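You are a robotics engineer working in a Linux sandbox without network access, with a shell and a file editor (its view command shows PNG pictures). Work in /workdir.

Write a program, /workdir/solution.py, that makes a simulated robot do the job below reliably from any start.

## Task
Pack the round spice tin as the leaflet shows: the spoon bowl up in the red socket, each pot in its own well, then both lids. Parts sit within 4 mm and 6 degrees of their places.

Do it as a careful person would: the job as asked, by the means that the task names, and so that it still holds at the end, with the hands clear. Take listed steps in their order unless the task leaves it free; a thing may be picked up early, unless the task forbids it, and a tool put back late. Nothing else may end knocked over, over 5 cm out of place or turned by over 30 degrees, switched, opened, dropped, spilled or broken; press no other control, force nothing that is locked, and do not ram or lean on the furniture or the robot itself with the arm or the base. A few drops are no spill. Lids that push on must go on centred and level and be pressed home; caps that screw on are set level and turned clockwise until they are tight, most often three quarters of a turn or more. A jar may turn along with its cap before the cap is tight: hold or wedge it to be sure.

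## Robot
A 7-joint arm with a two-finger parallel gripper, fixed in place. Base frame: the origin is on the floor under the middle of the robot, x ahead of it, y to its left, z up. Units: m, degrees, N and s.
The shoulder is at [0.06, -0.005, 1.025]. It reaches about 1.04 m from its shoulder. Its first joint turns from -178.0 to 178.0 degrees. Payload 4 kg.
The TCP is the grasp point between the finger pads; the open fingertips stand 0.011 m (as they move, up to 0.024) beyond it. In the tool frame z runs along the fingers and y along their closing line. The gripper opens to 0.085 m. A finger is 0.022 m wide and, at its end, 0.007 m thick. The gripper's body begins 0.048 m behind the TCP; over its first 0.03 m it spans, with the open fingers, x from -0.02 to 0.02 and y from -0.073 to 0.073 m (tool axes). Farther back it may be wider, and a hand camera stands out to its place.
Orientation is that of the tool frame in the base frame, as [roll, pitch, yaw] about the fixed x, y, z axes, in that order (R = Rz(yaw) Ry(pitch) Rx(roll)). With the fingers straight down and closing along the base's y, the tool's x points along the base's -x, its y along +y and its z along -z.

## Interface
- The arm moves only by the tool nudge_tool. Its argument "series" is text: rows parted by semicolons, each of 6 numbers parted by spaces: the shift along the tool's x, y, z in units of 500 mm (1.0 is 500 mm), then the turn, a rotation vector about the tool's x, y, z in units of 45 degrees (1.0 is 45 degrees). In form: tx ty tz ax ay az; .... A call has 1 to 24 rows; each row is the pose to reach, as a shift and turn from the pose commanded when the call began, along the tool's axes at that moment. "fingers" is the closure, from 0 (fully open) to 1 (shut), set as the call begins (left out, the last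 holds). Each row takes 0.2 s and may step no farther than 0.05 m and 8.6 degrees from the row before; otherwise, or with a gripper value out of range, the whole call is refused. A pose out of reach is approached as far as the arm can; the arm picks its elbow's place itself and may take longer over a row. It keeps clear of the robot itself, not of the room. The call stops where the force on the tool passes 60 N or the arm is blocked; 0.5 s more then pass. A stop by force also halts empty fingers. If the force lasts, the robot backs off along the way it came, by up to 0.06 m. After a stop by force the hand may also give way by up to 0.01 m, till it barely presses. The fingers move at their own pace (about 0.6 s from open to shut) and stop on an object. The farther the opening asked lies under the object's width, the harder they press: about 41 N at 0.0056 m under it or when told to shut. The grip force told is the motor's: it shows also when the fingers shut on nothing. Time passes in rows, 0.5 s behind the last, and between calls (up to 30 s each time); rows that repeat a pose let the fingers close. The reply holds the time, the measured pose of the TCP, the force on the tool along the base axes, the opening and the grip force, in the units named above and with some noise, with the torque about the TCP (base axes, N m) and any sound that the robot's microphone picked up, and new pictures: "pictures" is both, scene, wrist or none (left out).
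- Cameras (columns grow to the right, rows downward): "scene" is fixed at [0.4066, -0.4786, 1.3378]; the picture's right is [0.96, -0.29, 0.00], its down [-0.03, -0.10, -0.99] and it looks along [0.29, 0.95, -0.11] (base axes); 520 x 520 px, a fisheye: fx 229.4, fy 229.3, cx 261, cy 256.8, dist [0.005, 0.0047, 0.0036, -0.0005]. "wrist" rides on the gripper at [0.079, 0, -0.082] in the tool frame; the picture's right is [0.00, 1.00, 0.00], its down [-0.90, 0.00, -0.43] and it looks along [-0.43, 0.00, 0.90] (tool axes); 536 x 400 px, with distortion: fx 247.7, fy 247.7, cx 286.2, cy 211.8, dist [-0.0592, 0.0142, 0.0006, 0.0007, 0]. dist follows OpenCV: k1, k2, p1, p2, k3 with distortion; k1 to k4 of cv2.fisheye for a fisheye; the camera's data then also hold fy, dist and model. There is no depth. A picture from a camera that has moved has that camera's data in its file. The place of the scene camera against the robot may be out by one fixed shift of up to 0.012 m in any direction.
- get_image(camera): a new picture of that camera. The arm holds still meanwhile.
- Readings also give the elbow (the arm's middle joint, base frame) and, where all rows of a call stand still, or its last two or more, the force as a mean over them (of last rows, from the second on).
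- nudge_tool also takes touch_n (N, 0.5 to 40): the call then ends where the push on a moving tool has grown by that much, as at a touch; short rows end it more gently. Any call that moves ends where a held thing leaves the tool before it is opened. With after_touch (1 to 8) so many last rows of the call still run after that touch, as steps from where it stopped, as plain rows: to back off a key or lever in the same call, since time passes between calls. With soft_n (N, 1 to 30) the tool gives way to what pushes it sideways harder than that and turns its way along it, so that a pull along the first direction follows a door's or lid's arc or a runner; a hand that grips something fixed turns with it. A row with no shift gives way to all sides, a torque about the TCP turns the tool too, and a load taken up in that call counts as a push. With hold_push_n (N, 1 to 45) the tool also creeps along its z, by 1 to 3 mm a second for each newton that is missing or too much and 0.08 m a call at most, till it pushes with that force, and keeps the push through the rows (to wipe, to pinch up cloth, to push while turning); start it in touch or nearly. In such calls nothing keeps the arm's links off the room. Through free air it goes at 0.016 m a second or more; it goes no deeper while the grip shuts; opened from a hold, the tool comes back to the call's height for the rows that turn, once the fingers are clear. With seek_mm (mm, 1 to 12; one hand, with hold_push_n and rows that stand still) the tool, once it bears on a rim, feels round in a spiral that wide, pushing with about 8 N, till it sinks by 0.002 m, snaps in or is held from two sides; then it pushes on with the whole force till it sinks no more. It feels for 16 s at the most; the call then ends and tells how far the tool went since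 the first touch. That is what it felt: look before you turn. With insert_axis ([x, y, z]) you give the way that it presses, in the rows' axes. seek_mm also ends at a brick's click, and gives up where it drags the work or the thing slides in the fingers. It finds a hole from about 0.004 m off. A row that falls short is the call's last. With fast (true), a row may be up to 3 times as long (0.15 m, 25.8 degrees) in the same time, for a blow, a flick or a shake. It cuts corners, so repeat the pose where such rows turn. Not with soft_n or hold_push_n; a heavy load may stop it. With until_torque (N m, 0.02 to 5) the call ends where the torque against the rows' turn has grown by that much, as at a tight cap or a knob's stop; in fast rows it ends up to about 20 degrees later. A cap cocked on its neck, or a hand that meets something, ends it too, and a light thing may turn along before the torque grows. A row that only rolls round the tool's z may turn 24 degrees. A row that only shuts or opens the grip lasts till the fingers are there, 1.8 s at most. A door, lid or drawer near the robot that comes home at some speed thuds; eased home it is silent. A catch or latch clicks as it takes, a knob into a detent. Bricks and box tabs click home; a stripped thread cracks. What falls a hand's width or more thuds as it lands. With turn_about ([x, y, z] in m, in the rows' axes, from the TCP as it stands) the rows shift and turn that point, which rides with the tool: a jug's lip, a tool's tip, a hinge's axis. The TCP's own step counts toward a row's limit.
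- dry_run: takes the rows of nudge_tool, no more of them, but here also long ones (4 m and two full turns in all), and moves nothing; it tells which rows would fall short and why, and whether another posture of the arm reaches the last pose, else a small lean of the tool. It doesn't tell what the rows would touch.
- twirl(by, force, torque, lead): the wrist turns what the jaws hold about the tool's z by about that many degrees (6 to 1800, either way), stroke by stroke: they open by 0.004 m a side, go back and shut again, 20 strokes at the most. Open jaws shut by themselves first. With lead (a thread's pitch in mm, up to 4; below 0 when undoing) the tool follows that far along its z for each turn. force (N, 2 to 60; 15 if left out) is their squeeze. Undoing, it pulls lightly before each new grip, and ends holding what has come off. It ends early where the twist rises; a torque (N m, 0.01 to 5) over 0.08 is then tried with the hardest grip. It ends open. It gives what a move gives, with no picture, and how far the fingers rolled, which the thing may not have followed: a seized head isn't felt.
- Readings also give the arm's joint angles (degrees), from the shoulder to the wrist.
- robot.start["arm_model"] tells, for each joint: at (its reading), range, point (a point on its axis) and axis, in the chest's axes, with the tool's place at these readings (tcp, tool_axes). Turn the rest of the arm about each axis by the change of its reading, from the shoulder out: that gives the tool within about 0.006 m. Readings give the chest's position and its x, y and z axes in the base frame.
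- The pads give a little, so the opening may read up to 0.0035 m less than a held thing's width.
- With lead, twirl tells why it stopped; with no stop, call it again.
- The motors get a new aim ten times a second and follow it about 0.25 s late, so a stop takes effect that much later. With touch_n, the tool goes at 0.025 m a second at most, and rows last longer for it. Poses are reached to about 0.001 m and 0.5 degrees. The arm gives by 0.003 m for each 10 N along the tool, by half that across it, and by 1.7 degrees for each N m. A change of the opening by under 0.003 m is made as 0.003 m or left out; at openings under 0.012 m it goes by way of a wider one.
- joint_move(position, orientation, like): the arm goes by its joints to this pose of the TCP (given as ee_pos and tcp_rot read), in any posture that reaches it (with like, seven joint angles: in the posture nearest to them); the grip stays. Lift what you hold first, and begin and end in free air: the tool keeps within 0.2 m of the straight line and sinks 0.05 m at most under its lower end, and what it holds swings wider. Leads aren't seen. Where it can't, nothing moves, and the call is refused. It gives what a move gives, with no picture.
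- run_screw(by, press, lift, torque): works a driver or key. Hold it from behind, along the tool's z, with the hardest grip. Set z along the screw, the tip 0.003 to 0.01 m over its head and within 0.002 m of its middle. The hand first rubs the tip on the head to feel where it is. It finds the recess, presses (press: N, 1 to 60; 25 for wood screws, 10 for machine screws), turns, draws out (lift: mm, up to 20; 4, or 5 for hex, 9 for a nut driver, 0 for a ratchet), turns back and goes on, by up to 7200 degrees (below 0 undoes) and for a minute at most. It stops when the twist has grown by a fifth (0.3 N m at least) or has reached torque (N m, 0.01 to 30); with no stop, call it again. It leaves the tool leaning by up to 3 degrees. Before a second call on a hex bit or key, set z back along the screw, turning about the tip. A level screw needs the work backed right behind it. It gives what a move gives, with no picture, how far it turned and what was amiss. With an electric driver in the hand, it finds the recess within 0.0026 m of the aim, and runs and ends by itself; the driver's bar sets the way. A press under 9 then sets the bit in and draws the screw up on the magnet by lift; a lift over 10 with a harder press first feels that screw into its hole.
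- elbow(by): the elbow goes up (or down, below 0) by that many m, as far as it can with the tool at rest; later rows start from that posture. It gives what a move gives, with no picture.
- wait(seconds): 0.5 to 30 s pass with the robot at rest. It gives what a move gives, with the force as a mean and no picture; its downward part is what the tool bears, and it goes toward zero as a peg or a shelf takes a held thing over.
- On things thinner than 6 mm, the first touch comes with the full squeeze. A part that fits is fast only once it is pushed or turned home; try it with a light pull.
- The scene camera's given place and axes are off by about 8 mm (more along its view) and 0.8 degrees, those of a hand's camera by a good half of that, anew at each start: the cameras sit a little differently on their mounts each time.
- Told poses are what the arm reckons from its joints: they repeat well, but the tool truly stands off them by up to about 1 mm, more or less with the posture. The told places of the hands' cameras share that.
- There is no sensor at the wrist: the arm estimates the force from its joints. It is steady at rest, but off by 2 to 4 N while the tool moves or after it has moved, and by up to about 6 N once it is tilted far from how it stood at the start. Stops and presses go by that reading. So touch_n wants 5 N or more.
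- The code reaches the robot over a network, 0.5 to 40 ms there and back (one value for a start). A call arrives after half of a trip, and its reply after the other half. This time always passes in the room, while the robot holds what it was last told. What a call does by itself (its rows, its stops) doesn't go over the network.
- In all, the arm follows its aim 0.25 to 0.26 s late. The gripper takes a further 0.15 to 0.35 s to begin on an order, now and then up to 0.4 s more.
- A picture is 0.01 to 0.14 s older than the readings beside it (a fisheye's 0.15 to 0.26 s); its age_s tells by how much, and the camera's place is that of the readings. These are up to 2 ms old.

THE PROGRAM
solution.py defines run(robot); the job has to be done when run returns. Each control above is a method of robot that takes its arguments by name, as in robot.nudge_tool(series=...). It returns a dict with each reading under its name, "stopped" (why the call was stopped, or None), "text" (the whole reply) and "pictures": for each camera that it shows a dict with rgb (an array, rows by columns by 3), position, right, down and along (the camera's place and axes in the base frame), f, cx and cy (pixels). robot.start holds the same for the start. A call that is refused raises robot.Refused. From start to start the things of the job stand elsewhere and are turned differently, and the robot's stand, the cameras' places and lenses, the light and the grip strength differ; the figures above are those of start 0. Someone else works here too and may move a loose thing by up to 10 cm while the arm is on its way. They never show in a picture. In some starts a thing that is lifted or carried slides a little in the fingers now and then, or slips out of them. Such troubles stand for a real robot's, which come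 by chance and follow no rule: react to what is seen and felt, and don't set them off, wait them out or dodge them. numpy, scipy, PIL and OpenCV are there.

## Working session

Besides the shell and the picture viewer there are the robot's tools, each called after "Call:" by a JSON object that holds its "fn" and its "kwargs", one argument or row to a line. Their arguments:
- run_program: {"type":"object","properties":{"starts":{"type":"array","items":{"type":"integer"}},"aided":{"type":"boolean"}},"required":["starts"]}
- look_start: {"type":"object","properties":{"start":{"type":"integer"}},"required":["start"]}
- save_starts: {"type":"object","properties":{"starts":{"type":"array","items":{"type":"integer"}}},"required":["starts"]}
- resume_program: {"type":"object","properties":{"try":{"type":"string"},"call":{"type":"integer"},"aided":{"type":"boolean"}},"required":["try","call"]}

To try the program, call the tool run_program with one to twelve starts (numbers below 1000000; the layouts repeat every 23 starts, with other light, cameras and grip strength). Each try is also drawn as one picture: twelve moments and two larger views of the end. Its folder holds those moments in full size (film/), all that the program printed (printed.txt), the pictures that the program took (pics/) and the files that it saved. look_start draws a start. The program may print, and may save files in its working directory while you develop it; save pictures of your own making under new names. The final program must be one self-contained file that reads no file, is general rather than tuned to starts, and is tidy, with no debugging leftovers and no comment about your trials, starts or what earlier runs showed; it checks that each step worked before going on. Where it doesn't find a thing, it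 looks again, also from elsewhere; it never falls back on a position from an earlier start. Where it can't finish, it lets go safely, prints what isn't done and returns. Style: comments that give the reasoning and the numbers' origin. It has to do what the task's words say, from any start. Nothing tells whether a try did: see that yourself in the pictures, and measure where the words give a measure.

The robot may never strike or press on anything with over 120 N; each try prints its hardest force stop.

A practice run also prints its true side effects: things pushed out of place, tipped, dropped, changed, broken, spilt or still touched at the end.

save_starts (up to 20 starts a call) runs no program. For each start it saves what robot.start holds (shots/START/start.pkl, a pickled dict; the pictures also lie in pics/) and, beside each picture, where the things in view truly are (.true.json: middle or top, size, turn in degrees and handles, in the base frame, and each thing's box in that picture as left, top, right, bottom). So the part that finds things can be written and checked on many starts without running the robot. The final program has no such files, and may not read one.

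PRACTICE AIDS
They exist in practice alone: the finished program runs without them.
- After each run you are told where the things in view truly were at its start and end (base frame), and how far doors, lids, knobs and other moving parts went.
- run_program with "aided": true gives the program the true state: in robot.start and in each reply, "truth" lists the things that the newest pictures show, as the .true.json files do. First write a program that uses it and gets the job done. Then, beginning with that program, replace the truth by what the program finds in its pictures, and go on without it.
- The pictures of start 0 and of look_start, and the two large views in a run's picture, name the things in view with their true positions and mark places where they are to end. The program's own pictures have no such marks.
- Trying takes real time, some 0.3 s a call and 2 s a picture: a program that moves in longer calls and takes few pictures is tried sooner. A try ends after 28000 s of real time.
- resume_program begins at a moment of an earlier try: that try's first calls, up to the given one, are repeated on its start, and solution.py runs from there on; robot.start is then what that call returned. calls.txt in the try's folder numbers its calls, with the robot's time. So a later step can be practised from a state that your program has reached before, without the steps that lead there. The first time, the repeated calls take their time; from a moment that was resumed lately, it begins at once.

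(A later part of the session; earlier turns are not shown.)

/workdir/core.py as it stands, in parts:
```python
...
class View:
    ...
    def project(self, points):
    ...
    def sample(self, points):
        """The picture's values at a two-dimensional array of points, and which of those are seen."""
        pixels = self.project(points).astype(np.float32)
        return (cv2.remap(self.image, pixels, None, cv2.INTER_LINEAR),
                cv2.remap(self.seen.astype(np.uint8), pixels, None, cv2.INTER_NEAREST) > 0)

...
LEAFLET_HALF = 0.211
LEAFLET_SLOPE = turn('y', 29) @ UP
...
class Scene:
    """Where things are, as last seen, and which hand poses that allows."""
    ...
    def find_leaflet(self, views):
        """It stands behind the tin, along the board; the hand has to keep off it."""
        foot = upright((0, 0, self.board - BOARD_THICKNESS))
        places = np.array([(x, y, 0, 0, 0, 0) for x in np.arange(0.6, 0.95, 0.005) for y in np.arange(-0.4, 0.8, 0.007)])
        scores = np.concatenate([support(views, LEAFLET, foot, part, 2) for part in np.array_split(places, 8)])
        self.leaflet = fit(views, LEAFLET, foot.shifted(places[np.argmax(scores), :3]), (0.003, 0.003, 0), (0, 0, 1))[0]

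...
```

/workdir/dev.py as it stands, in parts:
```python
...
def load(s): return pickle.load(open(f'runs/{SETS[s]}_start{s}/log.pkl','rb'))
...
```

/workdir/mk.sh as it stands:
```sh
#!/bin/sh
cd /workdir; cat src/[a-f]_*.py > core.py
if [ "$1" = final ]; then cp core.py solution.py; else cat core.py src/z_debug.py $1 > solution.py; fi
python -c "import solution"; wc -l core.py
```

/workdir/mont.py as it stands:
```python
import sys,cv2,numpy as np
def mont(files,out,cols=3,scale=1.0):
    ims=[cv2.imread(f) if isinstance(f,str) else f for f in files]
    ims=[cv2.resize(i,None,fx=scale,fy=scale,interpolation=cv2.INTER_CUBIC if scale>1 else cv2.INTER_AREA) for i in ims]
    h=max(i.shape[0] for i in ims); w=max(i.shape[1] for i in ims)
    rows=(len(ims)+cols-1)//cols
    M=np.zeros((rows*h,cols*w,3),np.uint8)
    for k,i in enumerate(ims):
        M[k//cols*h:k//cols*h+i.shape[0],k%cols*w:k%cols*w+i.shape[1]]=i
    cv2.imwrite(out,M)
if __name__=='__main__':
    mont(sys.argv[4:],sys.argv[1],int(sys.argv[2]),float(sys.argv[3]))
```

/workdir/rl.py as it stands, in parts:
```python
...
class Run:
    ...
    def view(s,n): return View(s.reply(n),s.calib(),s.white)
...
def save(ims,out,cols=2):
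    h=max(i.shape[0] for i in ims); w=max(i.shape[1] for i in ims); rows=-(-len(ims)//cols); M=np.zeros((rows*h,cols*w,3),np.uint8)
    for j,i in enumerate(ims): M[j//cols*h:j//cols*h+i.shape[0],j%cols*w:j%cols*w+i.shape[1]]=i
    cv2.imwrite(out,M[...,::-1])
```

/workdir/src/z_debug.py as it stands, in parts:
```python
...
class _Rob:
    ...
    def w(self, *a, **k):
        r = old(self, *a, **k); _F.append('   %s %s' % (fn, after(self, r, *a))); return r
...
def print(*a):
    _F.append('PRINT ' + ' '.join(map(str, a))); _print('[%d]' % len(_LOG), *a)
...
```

```bash
cd /workdir && cat src/c_things.py src/d_scene.py
```

```text
# -------------------------------------------------------------------------------------- the things

BOARD_HEIGHT = 0.789        # a first guess only: the height of the tin's rim settles it
BOARD_THICKNESS = 0.009
WORK_AREA = (0.38, -0.55), (0.92, 0.85)      # the part of the table that the arm can serve

# The leaflet's steps in order, and each pot's well: its angle from the red socket, anticlockwise
# from above (None: the middle one).
WELLS = {'red': 150, 'yellow': -150, 'white': None, 'brown': 90, 'green': -90, 'orange': 30, 'black': -30}
STEPS = ['spoon', *WELLS, 'clear lid', 'steel lid']

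# As `colour` gives them.
COLOURS = {'red': (0.37, 0.03, 0.2), 'yellow': (0.11, 0.26, 0.55), 'white': (-0.01, 0.0, 1.1),
           'brown': (0.10, 0.08, 0.1), 'green': (-0.10, 0.18, 0.35), 'orange': (0.28, 0.15, 0.45),
           'black': (0.0, -0.02, -0.3), 'rest': (0.08, 0.11, 0.35)}

# The tin's frame: the origin in the middle of its rim, x toward the socket.
TIN_HEIGHT = 0.0857
TIN_FLOOR = 0.004 - TIN_HEIGHT
SOCKET_MOUTH = np.array([0.078, 0.0, 0.029 - TIN_HEIGHT])
RIM = [ring(0.0928, 0, count=64), ring(0.096, 0, count=64)]
SOCKET = [ring(0.0073, SOCKET_MOUTH[2], count=24, centre=SOCKET_MOUTH)]


def well(name):
    return np.zeros(3) if WELLS[name] is None else 0.061 * unit(WELLS[name])


def tin_inside(packed):
    """The edges that tell how the tin is turned: its empty wells and the lids of the packed pots."""
    return [ring(0.0248, TIN_FLOOR + POT.foot, 0.0058, 32, well(name)) if name in packed
            else ring(0.030, TIN_FLOOR + 0.0105, 0, 32, well(name)) for name in WELLS if WELLS[name] is not None]


def spoon_bowl(eye):
    c, s, _ = unit(np.arange(-60.0, 241, 12.5)).T
    ways = np.c_[0 * c, -0.008 * s, 0.011 * c]
    return np.c_[0 * c - 0.0015, 0.008 * c, 0.011 * s], ways / np.linalg.norm(ways, axis=1, keepdims=True)


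def spoon_handle(length, count):
    """The handle's flanks down to `length` under the bowl's middle; it widens from 4.4 to 6.6 mm."""
    depth = np.linspace(0.013, length, count)

    def piece(eye):
        across = np.cross(UP, eye) / level(eye)
        half = np.hypot(np.interp(depth, (0.012, 0.047), (0.0022, 0.0033)) * across[1], 0.0017 * across[0])
        middle, flank = np.outer(-depth, UP), np.outer(half, across)
        return np.r_[middle + flank, middle - flank], np.tile(UP, (2 * count, 1))
    return piece


# outline: what shows of it as it stands; held: what shows of it in the hand; foot: how far its
# origin lies over its underside; knob: how far over its origin the knob begins; width: the knob's;
# radius: its own; seat: its origin's height over the tin's rim when in place; entry: how far over
# that it begins to go in; slack: how far short of its seat it may be let go, to drop in by itself.
Kind = namedtuple('Kind', 'outline held foot knob width radius seat entry slack')

POT_TOP = [ring(0.0248, 0, 0.0058), ring(0.0072, 0.016, 0.016, 16)]         # origin: middle of its lid
POT = Kind(POT_TOP, POT_TOP + [ring(0.0245, -0.0345)], foot=0.0383, knob=0.0, width=0.0148, radius=0.0255,
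           seat=TIN_FLOOR + 0.0383, entry=0.012, slack=0.005)
CLEAR_TOP = [ring(0.0922, 0, 0.002, 64), ring(0.008, 0.013, 0, 24)]
CLEAR_LID = Kind(CLEAR_TOP, CLEAR_TOP, foot=0.002, knob=0.001, width=0.016, radius=0.092,
                 seat=0.066 - TIN_HEIGHT, entry=0.022, slack=0.004)
STEEL_TOP = [ring(0.097, 0, 0.002, 64), ring(0.0875, 0, 0, 32), ring(0.012, 0.0235, 0.019, 24)]
STEEL_LID = Kind(STEEL_TOP, STEEL_TOP, foot=0.0105, knob=0.0055, width=0.0237, radius=0.097,
                 seat=0.0885 - TIN_HEIGHT, entry=0.008, slack=0.006)
# The spoon's origin is the middle of its bowl, with x toward the back of the bowl. It has no
# knob, so it is held by the bowl's edges, with the fingertips 4 mm under their widest place.
SPOON = Kind([spoon_bowl, spoon_handle(0.025, 8)],
             [spoon_bowl, spoon_handle(0.045, 14), line((0.0012, -0.002, -0.047), (0.0012, 0.002, -0.047), 10)],
             foot=0.047, knob=-0.006, width=0.016, radius=0.009, seat=TIN_FLOOR + 0.047, entry=0.020, slack=0.004)
KINDS = {'spoon': SPOON, **{name: POT for name in WELLS}, 'clear lid': CLEAR_LID, 'steel lid': STEEL_LID}

# The spoon's rest is a 40 mm square block, 22 mm high; the spoon's tip stands 4 mm over its foot.
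REST_HEIGHT = 0.022
REST = [line(0.02 * unit(a) + 0.018 * unit(a + 90), 0.02 * unit(a) - 0.018 * unit(a + 90), 12)
        for a in (0.0, 90.0, 180.0, 270.0)]

# The leaflet is an A3 sheet that leans back by 29 degrees; the origin is the middle of its foot.
LEAFLET_HALF = 0.211
LEAFLET_SLOPE = turn('y', 29) @ UP
LEAFLET = [line((0, -0.2, 0), (0, 0.2, 0), 16)] + [
    line((0, y, 0) + 0.01 * LEAFLET_SLOPE, (0, y, 0) + 0.2 * LEAFLET_SLOPE, 16) for y in (-LEAFLET_HALF, LEAFLET_HALF)]

FACE = np.concatenate([r * unit(np.arange(0.0, 360, 15)) for r in (0.012, 0.016, 0.019)])   # beside a knob


def colour_miss(measured, name):
    """How far a colour lies from the named thing's, in units of the scatter between pictures.

    Glare and shade pale a colour by up to 40 % but leave its hue.
    """
    hue, bright = np.array(COLOURS[name][:2]), COLOURS[name][2]
    strength = np.clip(measured[:2] @ hue / (hue @ hue), 0.6, 1.25)
    return float(np.hypot(np.linalg.norm(measured[:2] - strength * hue) / 0.02, (measured[2] - bright) / 0.3))


def grip_pose(kind, side, lean):
    """The tool that holds a thing, in the thing's frame."""
    axes, a = attitude(side, lean), np.radians(lean)
    if kind is SPOON:       # by the pads' corner, which keeps the knuckles farther from the tin's wall
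        return Pose(-axes @ (-0.0055, 0, fingertip(kind.width) - 0.0045), axes)
    # The knob passes through the pads' last 24 mm, and their lowest corner stays 2 mm over the lid.
    middle = (kind.knob + 0.002 + 0.011 * abs(np.sin(a)) + 0.012 * np.cos(a)) * UP
    return Pose(middle - (fingertip(kind.width) - 0.012) * axes[:, 2], axes)


def square(centre, half):
    return centre[:2] - half, centre[:2] + half


class Scene:
    """Where things are, as last seen, and which hand poses that allows."""

    def __init__(self):
        self.board = BOARD_HEIGHT
        self.tin = self.leaflet = self.rest = None
        self.poses = {}         # the spoon, pots and lids, wherever they are
        self.homes = {}         # where each was last taken from while standing on its own
        self.packed = []

    # ------------------------------------------------------------------------------- finding things

    def find_tin(self, views, area):
        """Searches for the rim; the tin's turn stays as it was."""
        found = [fit(views, RIM, pose, (0.002, 0.002, 0.003))
                 for pose in scan(views, RIM, self.board + TIN_HEIGHT, area, 2)]
        pose, score = max(found, key=lambda f: f[1], default=(None, 0))
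        if score < 0.4:
            return False
        self.tin = Pose(pose.at, self.tin.axes if self.tin else np.eye(3))
        return True

    def follow_tin(self, view, height=0.001):
        """Refines the tin's place; False if it is no longer there."""
        pose, score = fit([view], RIM, self.tin, (0.001, 0.001, height), blurs=(1, 1, 0, 0, 0, 0))
        if score < 0.45 or level(pose.at - self.tin.at) > 0.004:
            return False
        self.tin = pose.at_height(self.tin.at[2])
        return True

    def orient_tin(self, view):
        """The wells give the tin's turn but for sixths of a circle; the red socket settles those."""
        inside = tin_inside(self.packed)
        turns = np.outer(np.arange(-30, 30, 1.5), (0, 0, 0, 0, 0, 1))
        tin = self.tin @ upright((0, 0, 0), turns[np.argmax(support([view], inside, self.tin, turns, 1)), 5])
        if not self.packed:
            sixths = [tin @ upright((0, 0, 0), 60 * k) for k in range(6)]
            red = np.array([colour([view], pose(SOCKET_MOUTH + 0.3 * FACE))[0] for pose in sixths])
            red[red > 1] = 0        # hidden
            if red.max() < np.sort(red)[-2] + 0.05:
                return False
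            tin = sixths[np.argmax(red)]
        turned, score = fit([view], inside, tin, 0.0005, (0, 0, 1), blurs=(1, 0, 0, 0, 0))
        self.tin = Pose(self.tin.at, turned.axes)
        return score > 0.2

    def find_leaflet(self, views):
        """It stands behind the tin, along the board; the hand has to keep off it."""
        foot = upright((0, 0, self.board - BOARD_THICKNESS))
        places = np.array([(x, y, 0, 0, 0, 0) for x in np.arange(0.6, 0.95, 0.005) for y in np.arange(-0.4, 0.8, 0.007)])
        scores = np.concatenate([support(views, LEAFLET, foot, part, 2) for part in np.array_split(places, 8)])
        self.leaflet = fit(views, LEAFLET, foot.shifted(places[np.argmax(scores), :3]), (0.003, 0.003, 0), (0, 0, 1))[0]

    def stands(self, pose, foot):
        """Whether a thing with its origin there stands on the table, the board or something flat."""
        return -BOARD_THICKNESS - 0.006 < pose.at[2] - foot - self.board < 0.008

    def candidates(self, views, kind, area, count):
        """Standing things of that kind, with their support."""
        z = self.board + kind.foot - (BOARD_THICKNESS / 2 if kind is POT else 0)
        found = [fit(views, kind.outline, pose, (0.002, 0.002, 0.004))
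                 for pose in scan(views, kind.outline[:1], z, area, count)]
        return [(pose, score) for pose, score in found if score > 0.27 and self.stands(pose, kind.foot)]

    def find_pots(self, views, area):
        """Gives each colour to one of the pots in sight, so that all fit best."""
        found = [(pose, score) for pose, score in self.candidates(views, POT, area, 14)
                 if level(pose.at - self.tin.at) > 0.1 or support(views, POT_TOP[1:], pose)[0] > 0.35]
        found = [f for k, f in enumerate(found) if all(level(f[0].at - g[0].at) > 0.03 for g in found[:k])]
        shades = [colour(views, pose(FACE)) for pose, _ in found]
        # Leaving a colour out costs 4 scatters; a poor outline costs up to 3.
        cost = np.array([[colour_miss(shade, name) + 10 * max(0.57 - score, 0) for shade, (_, score) in zip(shades, found)]
                         + [4.5] * len(WELLS) for name in WELLS])
        return {name: found[k][0] for name, k in zip(WELLS, linear_sum_assignment(cost)[1]) if k < len(found)}

    def find_lid(self, views, name, area):
        """Plates and saucers are round too, so the knob has to show as well."""
        kind = KINDS[name]
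        found = [(pose, score + support(views, kind.outline[-1:], pose)[0])
                 for pose, score in self.candidates(views, kind, area, 3)]
        pose, score = max(found, key=lambda f: f[1], default=(None, 0))
        return {name: pose} if score > 0.75 else {}

    def find_spoon(self, views, area):
        """From above the spoon is a mere sliver, so it is looked for in its wooden rest."""
        found = [fit(views, REST, pose, 0.002, (0, 0, 4)) for pose in
                 scan(views, REST, self.board + REST_HEIGHT, area, 4, [turn('z', a) for a in range(-40, 50, 10)])]
        found = [(pose, score) for pose, score in found if score > 0.4 and self.stands(pose, REST_HEIGHT)
                 and colour_miss(colour(views, pose(0.85 * FACE)), 'rest') < 2.5]
        if not found:
            return {}
        self.rest = max(found, key=lambda f: f[1])[0]
        return {'spoon': self.rest.at_height(self.board + 0.004 + SPOON.foot)}

    def find(self, views, name, area):
        """Searches the area for that thing; notes it and any other pots that turn up."""
        found = (self.find_pots(views, area) if name in WELLS else
                 self.find_spoon(views, area) if name == 'spoon' else self.find_lid(views, name, area))
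        self.poses.update({other: pose for other, pose in found.items() if other not in self.packed})
        return name in found

    def confirm(self, views, name):
        """Refines a thing's pose from close by; False if the newest view doesn't show it there."""
        kind, known = KINDS[name], self.poses[name]
        if kind is SPOON:
            views = [view.brass() for view in views] if level(known.at - self.tin.at) < 0.1 else views
            pose, _ = fit(views, kind.outline, known, (0.0015, 0.0015, 0), (0, 0, 2))
        else:
            pose, _ = fit(views, kind.outline, known, (0.001, 0.001, 0.002))
        if support(views[-1:], kind.outline, pose)[0] < (0.3 if kind is SPOON else 0.38) or level(pose.at - known.at) > 0.005:
            return False
        self.poses[name] = pose
        return True

    def goal(self, name):
        """The thing's place in the tin; the spoon's hollow faces the wall, as on the leaflet."""
        at = SOCKET_MOUTH * (1, 0, 0) if name == 'spoon' else well(name) if name in WELLS else np.zeros(3)
        return self.tin @ upright(at + KINDS[name].seat * UP, 180)

    # ------------------------------------------------------------------------------ choosing poses

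    def off_leaflet(self, points):
        q = self.leaflet.inverse()(points)
        front = q @ np.cross(LEAFLET_SLOPE, (0, 1, 0))
        return np.hypot(np.maximum(front, 0), np.maximum(np.abs(q[:, 1]) - LEAFLET_HALF, 0)).min()

    def room(self, tool, hand, name):
        """How far the hand's points stay from everything but the named thing."""
        points = tool(hand)

        def off(centre, inner, outer, top):
            r = level(points - centre)
            return np.hypot(np.maximum(np.maximum(inner - r, r - outer), 0), np.maximum(points[:, 2] - top, 0)).min()

        rim = self.tin.at
        if level(tool.at - rim) < 0.096:        # inside there is a ledge, 22 mm down, for the clear lid
            gaps = [off(rim, 0.0928, 0.13, rim[2]), off(rim, 0.089, 0.13, rim[2] - 0.022)]
        else:
            gaps = [off(rim, 0, 0.096, rim[2])]
        for other, pose in self.poses.items():
            if other != name:
                kind = KINDS[other]
                gaps += [off(pose.at, 0, kind.radius, pose.at[2] + kind.knob),
                         off(pose.at, 0, kind.width / 2, pose.at[2] + kind.knob + 0.02)]
        return min(*gaps, self.off_leaflet(points))

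    def aloft(self, tool, name=None, grip=None):
        """That pose raised until the hand and what it holds pass well over the tin's rim."""
        hanging = tool.at[2] - tool(hand_points(0.02))[:, 2].min()
        if name:
            hanging = max(hanging, tool.at[2] - (tool @ grip.inverse()).at[2] + KINDS[name].foot)
        return tool.at_height(max(tool.at[2], self.tin.at[2] + hanging + 0.022))

    def strain(self, tool, hand, name, grip, least):
        """A cost for working in that pose, which rises as room or reach get tight."""
        if abs(twist(tool)) > 170 or not reachable(tool):
            return np.inf
        high = self.aloft(tool, name, grip)
        room, drawn_in = self.room(tool, hand, name), level(nearest(high, reachable).at - high.at)
        if room < least or drawn_in > 0.025:
            return np.inf
        return 2000 * max(0.008 - room, 0) + 1500 * drawn_in + abs(twist(tool)) / 15

    def plan_placing(self, name, grip, goal, sides=range(0, 360, 15), least=0.0001):
        """The cheapest tool pose that puts the held thing at the goal, and its cost."""
        hand = hand_points(KINDS[name].width + RELEASE)
        if name == 'spoon':
            # Pushed onto the socket's floor it would swivel, so it is let go just over it; higher
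            # only if the knuckles need that. The socket is 25 mm deep and guides it from there.
            for drop in np.arange(0.0015, 0.012, 0.001):
                tool = (goal @ grip).shifted(drop * UP)
                cost = self.strain(tool, hand, name, grip, least) + 8000 * drop
                if cost < np.inf:
                    break
            return tool, cost
        tools = [goal @ upright((0, 0, 0), side - heading(goal @ grip)) @ grip for side in sides]    # it is round
        costs = [self.strain(tool, hand, name, grip, least) for tool in tools]
        return tools[int(np.argmin(costs))], min(costs)

    def plan_grasp(self, name):
        """The grip and opening that suit both the thing's present place and its goal.

        A thing stays upright only if the hand leans the same at both, and far places need a lean.
        """
        kind, pose = KINDS[name], self.poses[name]
        ahead = azimuth(pose.at) - bearing(pose.axes[:, 0])
        sides = (0, 180) if kind is SPOON else ahead + np.arange(0, 360, 15)
        best = np.inf, None, None
        for lean in range(-20, 50, 5):
            # Only a leaning camera sees the tin past the steel lid's edge.
            wanted = abs(lean - (25 if kind is STEEL_LID else 0)) + 10 * (lean < 0)
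            wanted += self.plan_placing(name, grip_pose(kind, 0, lean), self.goal(name), least=0.0007)[1]
            for spare in (0.022, 0.012, RELEASE):
                hand = hand_points(kind.width + spare)
                for side in sides if wanted < best[0] else ():
                    grip = grip_pose(kind, side, lean)
                    cost = wanted + self.strain(pose @ grip, hand, name, grip, 0.0005) + 800 * (0.022 - spare)
                    cost += 40 * (kind is SPOON and side == 180)
                    if cost < best[0]:
                        best = cost, grip, kind.width + spare
        if best[1] is None:
            raise Trouble('there is no room or reach for the hand')
        return best[1:]
```

```bash
cd /workdir && cat src/e_arm.py src/f_job.py
```

```text
# ------------------------------------------------------------------------------------------ moving

class Arm:
    """Moves to poses in the base frame. Every move starts from the measured pose and is checked."""

    def __init__(self, robot):
        self.robot, self.reply = robot, robot.start
        self.width = None       # of what the fingers hold

    @property
    def tool(self):
        return tool_pose(self.reply)

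    def unfold(self, tool):
        """Takes the elbow-up posture with a straight wrist, which `reachable` and `twist` assume."""
        self.reply = self.robot.joint_move(
            position=tool.at.tolist(), orientation=Rotation.from_matrix(tool.axes).as_euler('xyz', degrees=True).tolist(),
            like=[float(azimuth(tool.at)), 20, 0, 80, 0, 55, 0])

    def send(self, poses, gap=None, **options):
        steps = [self.tool.inverse() @ pose for pose in poses]
        series = ';'.join(' '.join('%.5f' % v for v in (*step.at / 0.5, *rotvec(step.axes) / 45)) for step in steps)
        if gap is not None:
            options['fingers'] = float(np.clip(1 - gap / OPEN, 0, 1))
        self.reply = self.robot.nudge_tool(series=series, **options)
        if self.width and self.reply['finger_gap'] < self.width - 0.007:
            self.width = None
            raise Trouble('it slipped out of the fingers')

    def path(self, goal, step, allowed=lambda tool: True):
        """Poses along the straightest allowed way; the hand turns the way round that its last joint can."""
        start = self.tool
        first, last = (azimuth(pose.at) + twist(pose) for pose in (start, goal))
        leaning = turn('z', -first) @ start.axes
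        change = rotvec(turn('z', -last) @ goal.axes @ leaning.T)
        count = int(max(np.linalg.norm(goal.at - start.at) / step, np.hypot(np.linalg.norm(change), last - first) / 8)) + 1
        while count < 120:
            poses = [nearest(Pose(start.at + t * (goal.at - start.at),
                                  turn('z', first + t * (last - first)) @ spin(t * change) @ leaning), allowed)
                     for t in np.arange(1, count + 1) / count]
            steps = [a.inverse() @ b for a, b in zip([start] + poses, poses)]
            if all(np.linalg.norm(s.at) < 0.048 and np.linalg.norm(rotvec(s.axes)) < 8.4 for s in steps):
                return poses
            count += 1 + count // 4
        raise Trouble('there is no way there')

    def move(self, goal, step=0.04, allowed=lambda tool: True, gap=None, picture=False):
        """A move through free air. A picture needs the arm at rest, so the last pose is repeated."""
        for _ in range(5):      # long ways take several calls, and a pressed arm first springs back
            poses = self.path(goal, step, allowed)
            if len(poses) > 22:
                self.send(poses[:22], gap)
            else:
                self.send(poses + poses[-1:] * (2 if picture else 1), gap, pictures='wrist' if picture else 'none')
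            if self.reply['stopped']:
                raise Trouble('the arm was stopped: %s' % self.reply['stopped'])
            off = self.tool.inverse() @ poses[-1]
            if len(poses) <= 22 and np.linalg.norm(off.at) < 0.003 and np.linalg.norm(rotvec(off.axes)) < 1.5:
                return
        raise Trouble('the arm did not get there')

    def feel(self, goal, force=7):
        """Goes toward the pose until it touches. The force reading errs by up to 4 N while moving."""
        poses = self.path(goal, max(0.003, np.linalg.norm(goal.at - self.tool.at) / 22))
        self.send(poses[:24], touch_n=force)
        return bool(self.reply['stopped'])

    def press(self):
        """Push fits take up to 45 N. The arm gives about 1 mm a newton, which is taken back afterwards."""
        if not self.feel(self.tool.shifted(-0.045 * UP), 40):
            self.send([self.tool.shifted(0.045 * UP)] * 2)

    def fingers(self, gap):
        """They take up to 0.75 s to begin and 0.6 s to move."""
        self.width = None
        self.send([self.tool] * 5, gap)

    def grip(self, width):
        self.fingers(0.0)
        if abs(self.reply['finger_gap'] - width) > 0.003:
            raise Trouble('the fingers closed to %.1f mm, not on its %.0f mm' % (1000 * self.reply['finger_gap'], 1000 * width))
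        self.width = width


# ----------------------------------------------------------------------------------------- the job

# Looks over the table, 0.36 m above it, with the camera straight down; and from elsewhere.
SURVEYS = [[Pose(np.array([x, y, z]), attitude(0, lean)) for y in ys] for x, z, lean, ys in (
    (0.52, 1.14, 24, (-0.15, 0.12, 0.42)), (0.54, 1.07, 22, (0.47, 0.26, 0.02, -0.24)))]


def aim(point, distance, side, lean, high=12):
    """The tool pose whose camera has the point that many degrees over its axis, clear of the fingers."""
    axes = attitude(side, lean)
    return Pose(point - axes @ (distance * turn('y', high - CAMERA_TILT) @ UP + CAMERA), axes)


class Job:
    def __init__(self, robot):
        self.arm, self.scene = Arm(robot), Scene()
        self.mount, self.white = upright((0, 0, 0)), None
        self.held = self.grip = None        # the thing in the hand, and the tool's pose in its frame

    # ------------------------------------------------------------------------------------- looking

    def allowed(self, tool):
        """For poses on the way: within reach, and with hand and load off the leaflet."""
        points = tool(hand_points(self.arm.reply['finger_gap']))
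        if self.held:
            points = np.r_[points, (tool @ self.grip.inverse())(trace(KINDS[self.held].held, UP + unit(0))[0])]
        return reachable(tool) and (not self.scene.leaflet or self.scene.off_leaflet(points) > 0.015)

    def lift(self):
        if self.scene.tin:
            high = self.scene.aloft(self.arm.tool, self.held, self.grip)
            if high.at[2] > self.arm.tool.at[2] + 0.005:
                self.arm.move(high, step=0.02, allowed=reachable)

    def travel(self, tool, **options):
        """Straight up first, then across."""
        self.lift()
        self.arm.move(tool, allowed=self.allowed, **options)

    def view(self):
        view = View(self.arm.reply, self.mount, self.white)
        self.white = view.white
        return view

    def look_from(self, tool):
        tool = self.scene.aloft(tool, self.held, self.grip) if self.scene.tin else tool
        self.travel(tool, gap=None if self.held else OPEN, picture=True)
        return self.view()

    def look_down(self, point, side=0):
        """From 0.24 m straight above the point; a held thing keeps the hand's lean."""
        side += azimuth(point)
        if not self.held:
            return self.look_from(aim(point, 0.24, side, CAMERA_TILT - 12))
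        axes = turn('z', side - heading(self.arm.tool)) @ self.arm.tool.axes
        return self.without_load(self.look_from(Pose(point + 0.28 * UP - axes @ CAMERA - 0.03 * unit(side), axes)))

    def without_load(self, view):
        if self.held in (None, 'clear lid'):
            return view
        return view.variant(seen=~view.covered((view.tool @ self.grip.inverse())(trace(KINDS[self.held].held, UP + unit(0))[0])))

    def prepare(self):
        """Calibrates the camera and finds everything."""
        scene = self.scene
        self.arm.unfold(SURVEYS[0][1])
        replies = []
        for tool in (SURVEYS[0][k] for k in (1, 0, 2)):
            self.look_from(tool)
            replies.append(self.arm.reply)
        # The mount shows only when the hand turns and leans, so it circles the table's middle.
        middle = np.array([0.6, 0.12, scene.board])
        for side, lean in ((0, 30), (70, 30), (140, 0), (70, 0), (0, -5), (-70, 30), (-130, 0)):
            self.look_from(aim(middle, 0.33, side, lean))
            replies.append(self.arm.reply)
        self.mount, meetings = calibrate([View(reply, self.mount, self.white) for reply in replies])
        if meetings < 100:
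            raise Trouble('the hand camera could not be calibrated')
        views = [View(reply, self.mount, self.white) for reply in replies[:3]]
        scene.find_leaflet(views)
        scene.find_tin(views, WORK_AREA)
        self.locate_tin()
        scene.board = scene.tin.at[2] - TIN_HEIGHT
        for name in ('spoon', 'red', 'clear lid', 'steel lid'):
            scene.find(views, name, WORK_AREA)

    def locate_tin(self):
        """Measures the tin's place and turn from straight above it; gives that view."""
        scene = self.scene
        for attempt, side in enumerate((0, 0, 60, -60, 0, 90)):
            if scene.tin:
                was = scene.tin.at
                view = self.look_down(was - 0.07 * UP, side)
                if scene.find_tin([view], square(was, 0.13)):
                    if level(scene.tin.at - was) < 0.02 and scene.orient_tin(view):
                        return view
                    continue
            if not self.held:
                scene.find_tin([self.look_from(tool) for tool in SURVEYS[attempt % 2]], WORK_AREA)
        raise Trouble('the tin was not found')

    def locate(self, name):
        """Finds a thing where it was, else near there, else anywhere; gives a view from above it."""
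        scene = self.scene
        for attempt in range(4):
            for _ in range(2):
                if name not in scene.poses:
                    break
                was = scene.poses[name].at
                view = self.look_down(was)
                if not scene.find([view], name, square(was, 0.13)):
                    del scene.poses[name]
                elif level(scene.poses[name].at - was) < 0.03:
                    return view
            scene.find([self.look_from(tool) for tool in SURVEYS[attempt % 2]], name, WORK_AREA)
        raise Trouble('it was not found')

    def follow_load(self, view):
        """Measures how the held thing sits in the fingers, in which it may have slid or turned."""
        kind, pose = KINDS[self.held], view.tool @ self.grip.inverse()
        pose = pose @ upright((0, 0, 0), 0 if kind is SPOON else heading(view.tool) - bearing(pose.axes[:, 0]))
        if kind is SPOON:
            pose, score = fit([view.brass()], kind.held, pose, (0, 0.001, 0.002), (4, 4, 0), blurs=(2, 1, 1, 1, 0, 0, 0, 0))
        else:
            # One picture shows depth and tilt less well than the grasp did, unless they have changed.
            still, score = fit([view], kind.held, pose, (0.001, 0.0005, 0), blurs=(1, 0, 0, 0, 0))
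            slid, better = fit([view], kind.held, pose, (0.002, 0.001, 0.003), (2, 5, 0))
            pose, score = (slid, better) if better > score + 0.05 else (still, score)
        if score > 0.28:
            self.grip = pose.inverse() @ view.tool
        return score > 0.28

    # -------------------------------------------------------------------------------------- acting

    def pick(self, name):
        scene, kind = self.scene, KINDS[name]
        above = self.locate(name)
        grip, gap = scene.plan_grasp(name)
        tool = scene.poses[name] @ grip
        self.travel(scene.aloft(tool, name, grip), gap=gap)
        # A last look with the fingertips just over the knob: it may have been moved meanwhile.
        self.arm.move(tool.shifted(0.03 * UP), step=0.025, picture=True)
        if not scene.confirm([above, self.view()], name):
            raise Trouble('it was not where it had been seen')
        pose = scene.poses[name]
        tool = pose @ grip
        self.arm.move(tool.shifted(0.022 * UP))
        self.arm.feel(tool, 10)
        if np.linalg.norm(self.arm.tool.at - tool.at) > 0.004:
            raise Trouble('the fingers met something on the way down')
        self.arm.grip(kind.width)
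        held = self.arm.tool.inverse() @ pose
        self.held, self.grip = name, Pose(held.at * (1, 0, 1), held.axes).inverse()     # the pads centre it
        scene.homes[name] = scene.poses.pop(name)
        self.lift()

    def line_up(self, name):
        """Brings the held thing over its place, with both seen in one picture; gives the tool's goal."""
        scene, side = self.scene, None
        for _ in range(4):
            tool, cost = scene.plan_placing(name, self.grip, scene.goal(name))
            if cost == np.inf:
                raise Trouble('there is no room or reach for the hand')
            over = scene.aloft(tool, name, self.grip)
            if name == 'steel lid':     # it hides the tin, so look from a little short of it
                over = over.shifted(-0.06 * unit(heading(over)))
            self.travel(over, picture=True)
            view = self.view()
            self.follow_load(view)
            if not scene.follow_tin(self.without_load(view), 0 if name == 'steel lid' else 0.001):
                self.locate_tin()
                continue
            tool, cost = scene.plan_placing(name, self.grip, scene.goal(name), [heading(tool)])
            if cost < np.inf:
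                return tool
        raise Trouble('it could not be lined up')

    def place(self, name):
        scene, kind = self.scene, KINDS[name]
        # If it catches on an edge it is lifted, lined up afresh, and tried a little to the side.
        for aside in ((0, 0), (0, 0), (0.0015, 0), (-0.0015, 0), (0, 0.0015), (0, -0.0015)):
            tool = self.line_up(name)
            self.arm.move(scene.aloft(tool, name, self.grip), allowed=reachable)
            self.arm.feel(tool.shifted((kind.entry + 0.007) * UP), 10)
            if kind is SPOON:       # its tip swings easily, and shows best just over the socket
                self.arm.move(self.arm.tool, picture=True)
                view = self.view()
                if not (self.follow_load(view) and scene.follow_tin(view)):
                    continue
                tool = scene.plan_placing(name, self.grip, scene.goal(name), [heading(tool)])[0]
            tool = tool.shifted(np.r_[aside, 0])
            if self.arm.tool.at[2] > tool.at[2] + kind.entry + 0.015:
                continue
            self.arm.move(tool.shifted((kind.entry + 0.005) * UP), step=0.01)
            self.arm.feel(tool if kind is SPOON else tool.shifted(-0.006 * UP))
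            if self.arm.tool.at[2] < tool.at[2] + kind.slack:
                if kind is STEEL_LID:
                    self.arm.press()
                return self.let_go()
        raise Trouble('it would not go in')

    def let_go(self):
        name = self.held
        self.scene.poses[name] = self.arm.tool @ self.grip.inverse()
        self.held = self.grip = None
        self.arm.fingers(KINDS[name].width + RELEASE)
        self.lift()

    def in_place(self, name, view):
        """Whether the view shows the thing seated where it belongs; notes where it shows it."""
        kind, goal = KINDS[name], self.scene.goal(name)
        if kind is SPOON:       # the socket holds the handle; the bowl sways by 3 mm
            pose, score = fit([view.brass()], kind.outline, goal, (0.002, 0.002, 0), (0, 0, 8))
            good = score > 0.35 and level(pose.at - goal.at) < 0.006
        else:
            pose, score = fit([view], kind.outline, goal, (0.0015, 0.0015, 0))
            good = score > 0.3 and level(pose.at - goal.at) < 0.003
        if good:
            self.scene.poses[name] = pose
        return good

    def check(self, name):
        scene = self.scene
        if name == 'spoon':
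            view = self.look_from(self.arm.tool)
            scene.follow_tin(view)
        elif name in ('clear lid', 'steel lid'):
            view = self.look_down(scene.tin.at - 0.07 * UP)
        else:
            view = self.locate_tin()
        if not self.in_place(name, view):
            raise Trouble('it does not sit in its place')

    def recover(self):
        """Leaves the hand empty and high; what it still holds goes back where it was taken from."""
        if self.held and self.arm.width:
            tool, cost = self.scene.plan_placing(self.held, self.grip, self.scene.homes[self.held])
            if cost < np.inf:
                self.travel(self.scene.aloft(tool, self.held, self.grip))
                self.arm.feel(tool.shifted(-0.006 * UP))
                return self.let_go()
        if self.held:
            self.scene.poses[self.held] = self.scene.homes[self.held]
        self.held = self.grip = None
        self.arm.fingers(max(self.arm.reply['finger_gap'], 0.024))
        self.lift()

    def pack(self, name):
        for attempt in range(8):
            try:
                self.pick(name)
                self.place(name)
                self.check(name)
                return self.scene.packed.append(name)
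            except Trouble as trouble:
                print('%s: %s' % (name, trouble))
                self.recover()
        raise Trouble('%s could not be packed' % name)


def run(robot):
    job = Job(robot)
    try:
        job.prepare()
        for name in STEPS:
            job.pack(name)
    except Trouble as trouble:
        print('Stopped: %s. Not done: %s.' % (trouble, ', '.join(n for n in STEPS if n not in job.scene.packed)))
    else:
        print('The tin is packed and closed.')
```

```bash
cd /workdir && cat src/z_debug.py x_spoon.py rl.py sm.py ed.py
```

```text
# ---- development wrapper (not part of the final program)
import pickle as _pk, traceback as _tb, time as _time
_TN = {'spoon': 'brass spice spoon', 'clear lid': 'clear inner lid', 'steel lid': 'steel tin lid', 'tin': 'round spice tin', **{c: c + ' spice pot' for c in WELLS}}
_LOG, _T, _F = [], {}, []
class _Rob:
    def __init__(s, r): s.r = r; s.start = r.start; s.Refused = r.Refused
    def __getattr__(s, k):
        def f(**kw):
            rep = getattr(s.r, k)(**kw)
            import inspect
            where = '>'.join(fr.function for fr in inspect.stack(0)[1:9][::-1] if fr.function not in ('w', 'run', '_run', 'send', '<listcomp>', '<module>', '_run_code', '_run_module_as_main', 'travel', 'look_from', 'pack'))
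            keep = dict(rep)
            if rep.get('pictures'): keep['pictures'] = {c: {**p, 'rgb': cv2.imencode('.png', np.asarray(p['rgb'], np.uint8), [16, 1])[1]} for c, p in rep['pictures'].items()}
            _LOG.append((k, kw, keep, where))
            _T.update({t['name']: t for t in rep.get('truth', [])})
            _F.append('%d %s t%.1f %s gap%.1f F%s %s %s %s' % (len(_LOG), where, rep.get('time_s', 0), rep.get('ee_pos'), 1000 * rep.get('finger_gap', 0), rep.get('force'), rep.get('stopped') or '', rep.get('sound', ''), 'PIC' if rep.get('pictures') else ''))
            return rep
        return f
def _err(name, pose, foot):
    t = _T.get(_TN[name])
    if not t or 'foot_top_z' not in t: return ''
    mid = pose((0, 0, t['size'][2] / 2 - foot))
    return '%s tilt %.0f/%d' % (np.round((mid - t['centre']) * 1000, 1), pose.tilt, t['tilt'])
def _watch(cls, fn, after):
    old = getattr(cls, fn)
    def w(self, *a, **k):
        r = old(self, *a, **k); _F.append('   %s %s' % (fn, after(self, r, *a))); return r
    setattr(cls, fn, w)
_watch(Scene, 'confirm', lambda s, r, v, n: '%s %s %s' % (n, r, _err(n, s.poses[n], KINDS[n].foot)))
_watch(Scene, 'find', lambda s, r, v, n, a: '%s %s %s' % (n, r, _err(n, s.poses[n], KINDS[n].foot) if n in s.poses else ''))
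_watch(Scene, 'follow_tin', lambda s, r, *a: '%s %s' % (r, _err('tin', s.tin, TIN_HEIGHT)))
_watch(Scene, 'orient_tin', lambda s, r, *a: '%s %s yaw %.1f/%s' % (r, _err('tin', s.tin, TIN_HEIGHT), wrap(bearing(s.tin.axes[:, 0]) + 90), _T.get(_TN['tin'], {}).get('yaw')))
_watch(Scene, 'plan_grasp', lambda s, r, n: '%s lean %.0f twist %.0f gap %.3f' % (n, 180 - r[0].tilt, twist(s.poses[n] @ r[0]), r[1]))
_watch(Job, 'follow_load', lambda s, r, v: '%s %s %s' % (s.held, r, _err(s.held, v.tool @ s.grip.inverse(), KINDS[s.held].foot)))
_watch(Job, 'in_place', lambda s, r, n, v: '%s %s %s' % (n, r, _err(n, s.scene.poses[n], KINDS[n].foot) if n in s.scene.poses else ''))
_fit = fit
def fit(views, outline, pose, *a, **k):
    r = _fit(views, outline, pose, *a, **k)
    import sys
    who = sys._getframe(1).f_code.co_name
    if who in ('confirm', 'follow_tin', 'orient_tin', 'follow_load', 'in_place'):
        _F.append('      fit %s %.2f %s %s' % (who, r[1], np.round((pose.inverse() @ r[0]).at * 1000, 1), np.round(rotvec((pose.inverse() @ r[0]).axes), 1)))
    return r
_print = print
def print(*a):
    _F.append('PRINT ' + ' '.join(map(str, a))); _print('[%d]' % len(_LOG), *a)
_run = run
def run(robot):
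    try: _run(_Rob(robot))
    except Exception: print(_tb.format_exc()[-900:])
    finally:
        if getattr(robot, 'replay', False) is not True:
            _pk.dump(({k: v for k, v in robot.start.items() if k != 'pictures'}, _LOG), open('log.pkl', 'wb')); open('full.txt', 'w').write('\n'.join(_F) + '\n')
_P = dict(aim=0, drop=0)
_goal = Scene.goal
Scene.goal = lambda s, n: _goal(s, n) @ upright((-_P['aim'] / 1000, 0, 0))
def _run(robot):
    job = Job(robot); job.prepare(); sc = job.scene
    cases = [(a, d) for a in (0.7, 1.5, 2.3) for d in (0, -1.5)] * 2
    k0 = int(robot.start['ee_pos'][0] * 1e4) % 6
    for k in range(9):
        _P['aim'], _P['drop'] = cases[(k + k0) % 12]
        try:
            if k: job.locate = lambda n: view
            job.pick('spoon')
            old = job.arm.feel
            job.arm.feel = lambda g, f=7: old(g.shifted(UP * _P['drop'] / 1000) if f == 7 else g, f)
            job.place('spoon'); job.arm.feel = old
            view = job.look_from(job.arm.tool); sc.follow_tin(view); job.in_place('spoon', view)
            t = _T[_TN['spoon']]; q = sc.tin.inverse()(t['centre']) * 1000
            _F.append('RES %.1f %.1f x %.1f y %.1f tilt %d yaw %.0f bowl %s' % (_P['aim'], _P['drop'], q[0] - 78, q[1], t['tilt'], wrap(t['yaw'] - bearing(sc.tin.axes[:, 0]) - 90), np.round(sc.tin.inverse()(sc.poses['spoon'].at)[:2] * 1000 - (78, 0), 1)))
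            sc.poses['spoon'] = Pose(sc.poses['spoon'].at, sc.goal('spoon').axes)
        except Trouble as e:
            print(k, e); job.recover(); job.arm.__dict__.pop('feel', None)
            if 'spoon' not in sc.poses or 'slip' in str(e): break
"""helpers on new-style logs"""
import pickle,glob,cv2,numpy as np
from core import *
from mont import mont
np.set_printoptions(precision=2,suppress=True,linewidth=200)
TN = {'spoon': 'brass spice spoon', 'clear lid': 'clear inner lid', 'steel lid': 'steel tin lid', 'tin': 'round spice tin', **{c: c + ' spice pot' for c in WELLS}}
class Run:
    def __init__(s,name):
        s.dir=sorted(glob.glob('/workdir/runs/%s*'%name))[0]; s.start,s.L=pickle.load(open(s.dir+'/log.pkl','rb')); s.pics=[i+1 for i,l in enumerate(s.L) if l[2].get('pictures')]; s._m=None
    def reply(s,n):
        r=dict(s.L[n-1][2]); r['pictures']={c:{**p,'rgb':cv2.imdecode(p['rgb'],1)} for c,p in r['pictures'].items()}; return r
    def where(s,n): return s.L[n-1][3]
    def calib(s):
        if s._m is None:
            import os
            f=s.dir+'/mount.pkl'
            if os.path.exists(f): a,b,s.white=pickle.load(open(f,'rb')); s._m=Pose(a,b)
            else:
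                I=upright((0,0,0)); w=View(s.reply(s.pics[0]),I).white
                s._m=calibrate([View(s.reply(n),I,w) for n in s.pics[:10]])[0]; s.white=w; pickle.dump((s._m.at,s._m.axes,w),open(f,'wb'))
        return s._m
    def view(s,n): return View(s.reply(n),s.calib(),s.white)
    def truth(s,n):
        T={}
        for l in s.L[:n]: T.update({t['name']:t for t in l[2].get('truth',[])})
        return T
    def tpose(s,n,name):
        t=s.truth(n)[TN[name]]; foot=TIN_HEIGHT if name=='tin' else KINDS[name].foot
        return upright(np.array(t['centre'])+(foot-t['size'][2]/2)*UP,t.get('yaw',0)+(-90 if name=='tin' else 90))
def draw(v,items=(),k=2,gain=True):
    im=v.image.astype(np.float32)
    if gain: im=255*np.clip(im/np.percentile(im,99),0,1)**0.8
    im=cv2.resize(im.astype(np.uint8),None,fx=k,fy=k,interpolation=cv2.INTER_CUBIC)
    for j,(ol,p) in enumerate(items):
        for u in v.project(p(trace(ol,p.inverse()(v.camera.at))[0])): cv2.circle(im,tuple(np.round((u+.5)*k-.5).astype(int).tolist()),1,[(255,0,255),(0,255,0),(0,255,255),(255,255,0)][j%4],-1)
    return im
def save(ims,out,cols=2):
    h=max(i.shape[0] for i in ims); w=max(i.shape[1] for i in ims); rows=-(-len(ims)//cols); M=np.zeros((rows*h,cols*w,3),np.uint8)
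    for j,i in enumerate(ims): M[j//cols*h:j//cols*h+i.shape[0],j%cols*w:j%cols*w+i.shape[1]]=i
    cv2.imwrite(out,M[...,::-1])
import sys,re
from rl import *
for d in sorted(sum([glob.glob('/workdir/runs/%s*'%a) for a in sys.argv[1:]],[])):
    name=d.split('/')[-1]; R=Run(name)
    N=len(R.L); out=name+' '
    if any('truth' in l[2] for l in R.L):
        for n in STEPS:
            last=max([i for i,l in enumerate(R.L) if any(t['name']==TN[n] for t in l[2].get('truth',[]))],default=None)
            if last is None: out+=' %s ?'%n[:3]; continue
            T=R.truth(last+1); t=T[TN[n]]; sc=Scene(); sc.tin=R.tpose(last+1,'tin'); g=sc.goal(n); p=R.tpose(last+1,n)
            out+=' %s %.1f/%.0f/%d'%(n[:3],1000*level(p.at-g.at),1000*(p.at-g.at)[2],t['tilt'])+('y%.0f'%wrap(bearing(p.axes[:,0])-bearing(g.axes[:,0])) if n=='spoon' else '')
    print(out)
    txt=open(d+'/full.txt').read(); o='    '
    for k in ('confirm','follow_tin','orient_tin','follow_load','in_place'):
        v=sorted(float(x) for x in re.findall(r'fit %s (\S+)'%k,txt)); o+=' %s %s'%(k,v[:3])
    print(o)
def sub(p,a,b):
    p='/workdir/src/'+p; s=open(p).read(); assert a in s,(p,a); open(p,'w').write(s.replace(a,b))
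def between(p,a,b,new):
    p='/workdir/src/'+p; s=open(p).read(); i=s.index(a); j=s.index(b,i) if b else len(s); open(p,'w').write(s[:i]+new+s[j:])
```

```bash
cd /workdir && ls runs | tail -40; ls runs/014_start4 runs/014_start4/film; ls v | head -80; ls shots | head -30; ls shots/3 shots/3/pics
```

```text
007_start16
007_start2
007_start22
007_start4
007_start9
008_start0
009_start1
009_start11
009_start16
009_start2
009_start3
009_start4
009_start5
009_start6
009_start8
009_start9
010_start0
011_start0
012_start0
013_start0
013_start2
013_start7
014_start1
014_start10
014_start11
014_start12
014_start13
014_start14
014_start15
014_start16
014_start3
014_start4
014_start6
014_start8
015_start1
015_start10
015_start13
015_start17
015_start2
015_start9
runs/014_start4:
calls.txt
film
film.png
full.txt
log.pkl
mount.pkl
pics
printed.txt
solution.py

runs/014_start4/film:
00_0s.png
01_21s.png
02_48s.png
03_71s.png
04_97s.png
05_116s.png
06_145s.png
07_173s.png
08_218s.png
09_257s.png
10_319s.png
11_366s.png
a.png
b.png
0
1
10
11
12
13
14
15
16
17
18
19
2
20
21
22
23
24
25
3
4
5
6
7
8
9
shots/3:
pics
start.pkl

shots/3/pics:
000_scene.json
000_scene.png
000_scene.true.json
000_wrist.json
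000_wrist.png
000_wrist.true.json
```

View /workdir/start0/pics/000_scene.png

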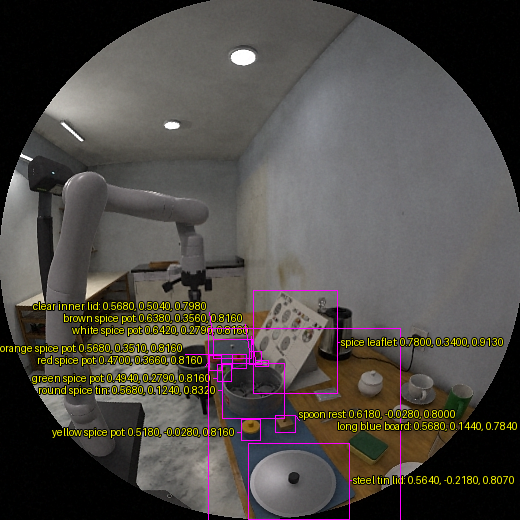

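```bash
cd /workdir && ./mk.sh && cat > lf.py <<'E'
from rl import *
ims=[]
names=[d.split('/')[-1] for d in sorted(glob.glob('runs/01[345]*'))]
seen=set()
for nm in names:
    st=int(nm.split('start')[1])
    if st in seen: continue
    seen.add(st)
    R=Run(nm+'/'[:0]) if False else Run.__new__(Run)
    R.dir='/workdir/runs/'+nm; R.start,R.L=pickle.load(open(R.dir+'/log.pkl','rb')); R.pics=[i+1 for i,l in enumerate(R.L) if l[2].get('pictures')]; R._m=None
    vs=[R.view(n) for n in R.pics]
    sc=Scene(); sc.find_leaflet(vs[:3])
    u=np.linspace(LEAFLET_HALF,-LEAFLET_HALF,420); w=np.linspace(0.3,0,300)
    P=sc.leaflet(u[None,:,None]*np.array([0,1,0])+w[:,None,None]*LEAFLET_SLOPE)
    best=None
    for v in vs:
        im,s=v.sample(P); px=v.project(P)
        q=(P-v.camera.at)@v.camera.axes
        s=s&(q[...,2]>0.05)
        area=cv2.contourArea(cv2.convexHull(px[s].astype(np.float32))) if s.sum()>10 else 0
        sco=s.mean()**6*area
        if best is None or sco>best[0]: best=(sco,im*s[...,None],v.white)
    im=np.clip(best[1]/np.percentile(best[1].reshape(-1,3),90,axis=0)*230,0,255).astype(np.uint8).copy()
    cv2.putText(im,str(st),(5,20),0,0.7,(255,0,0),2); ims.append(im)
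print(sorted(seen))
save(ims,'v/a.png',4)
E
python lf.py
```

```text
1066 core.py
[0, 1, 2, 3, 4, 6, 7, 8, 9, 10, 11, 12, 13, 14, 15, 16, 17]
```

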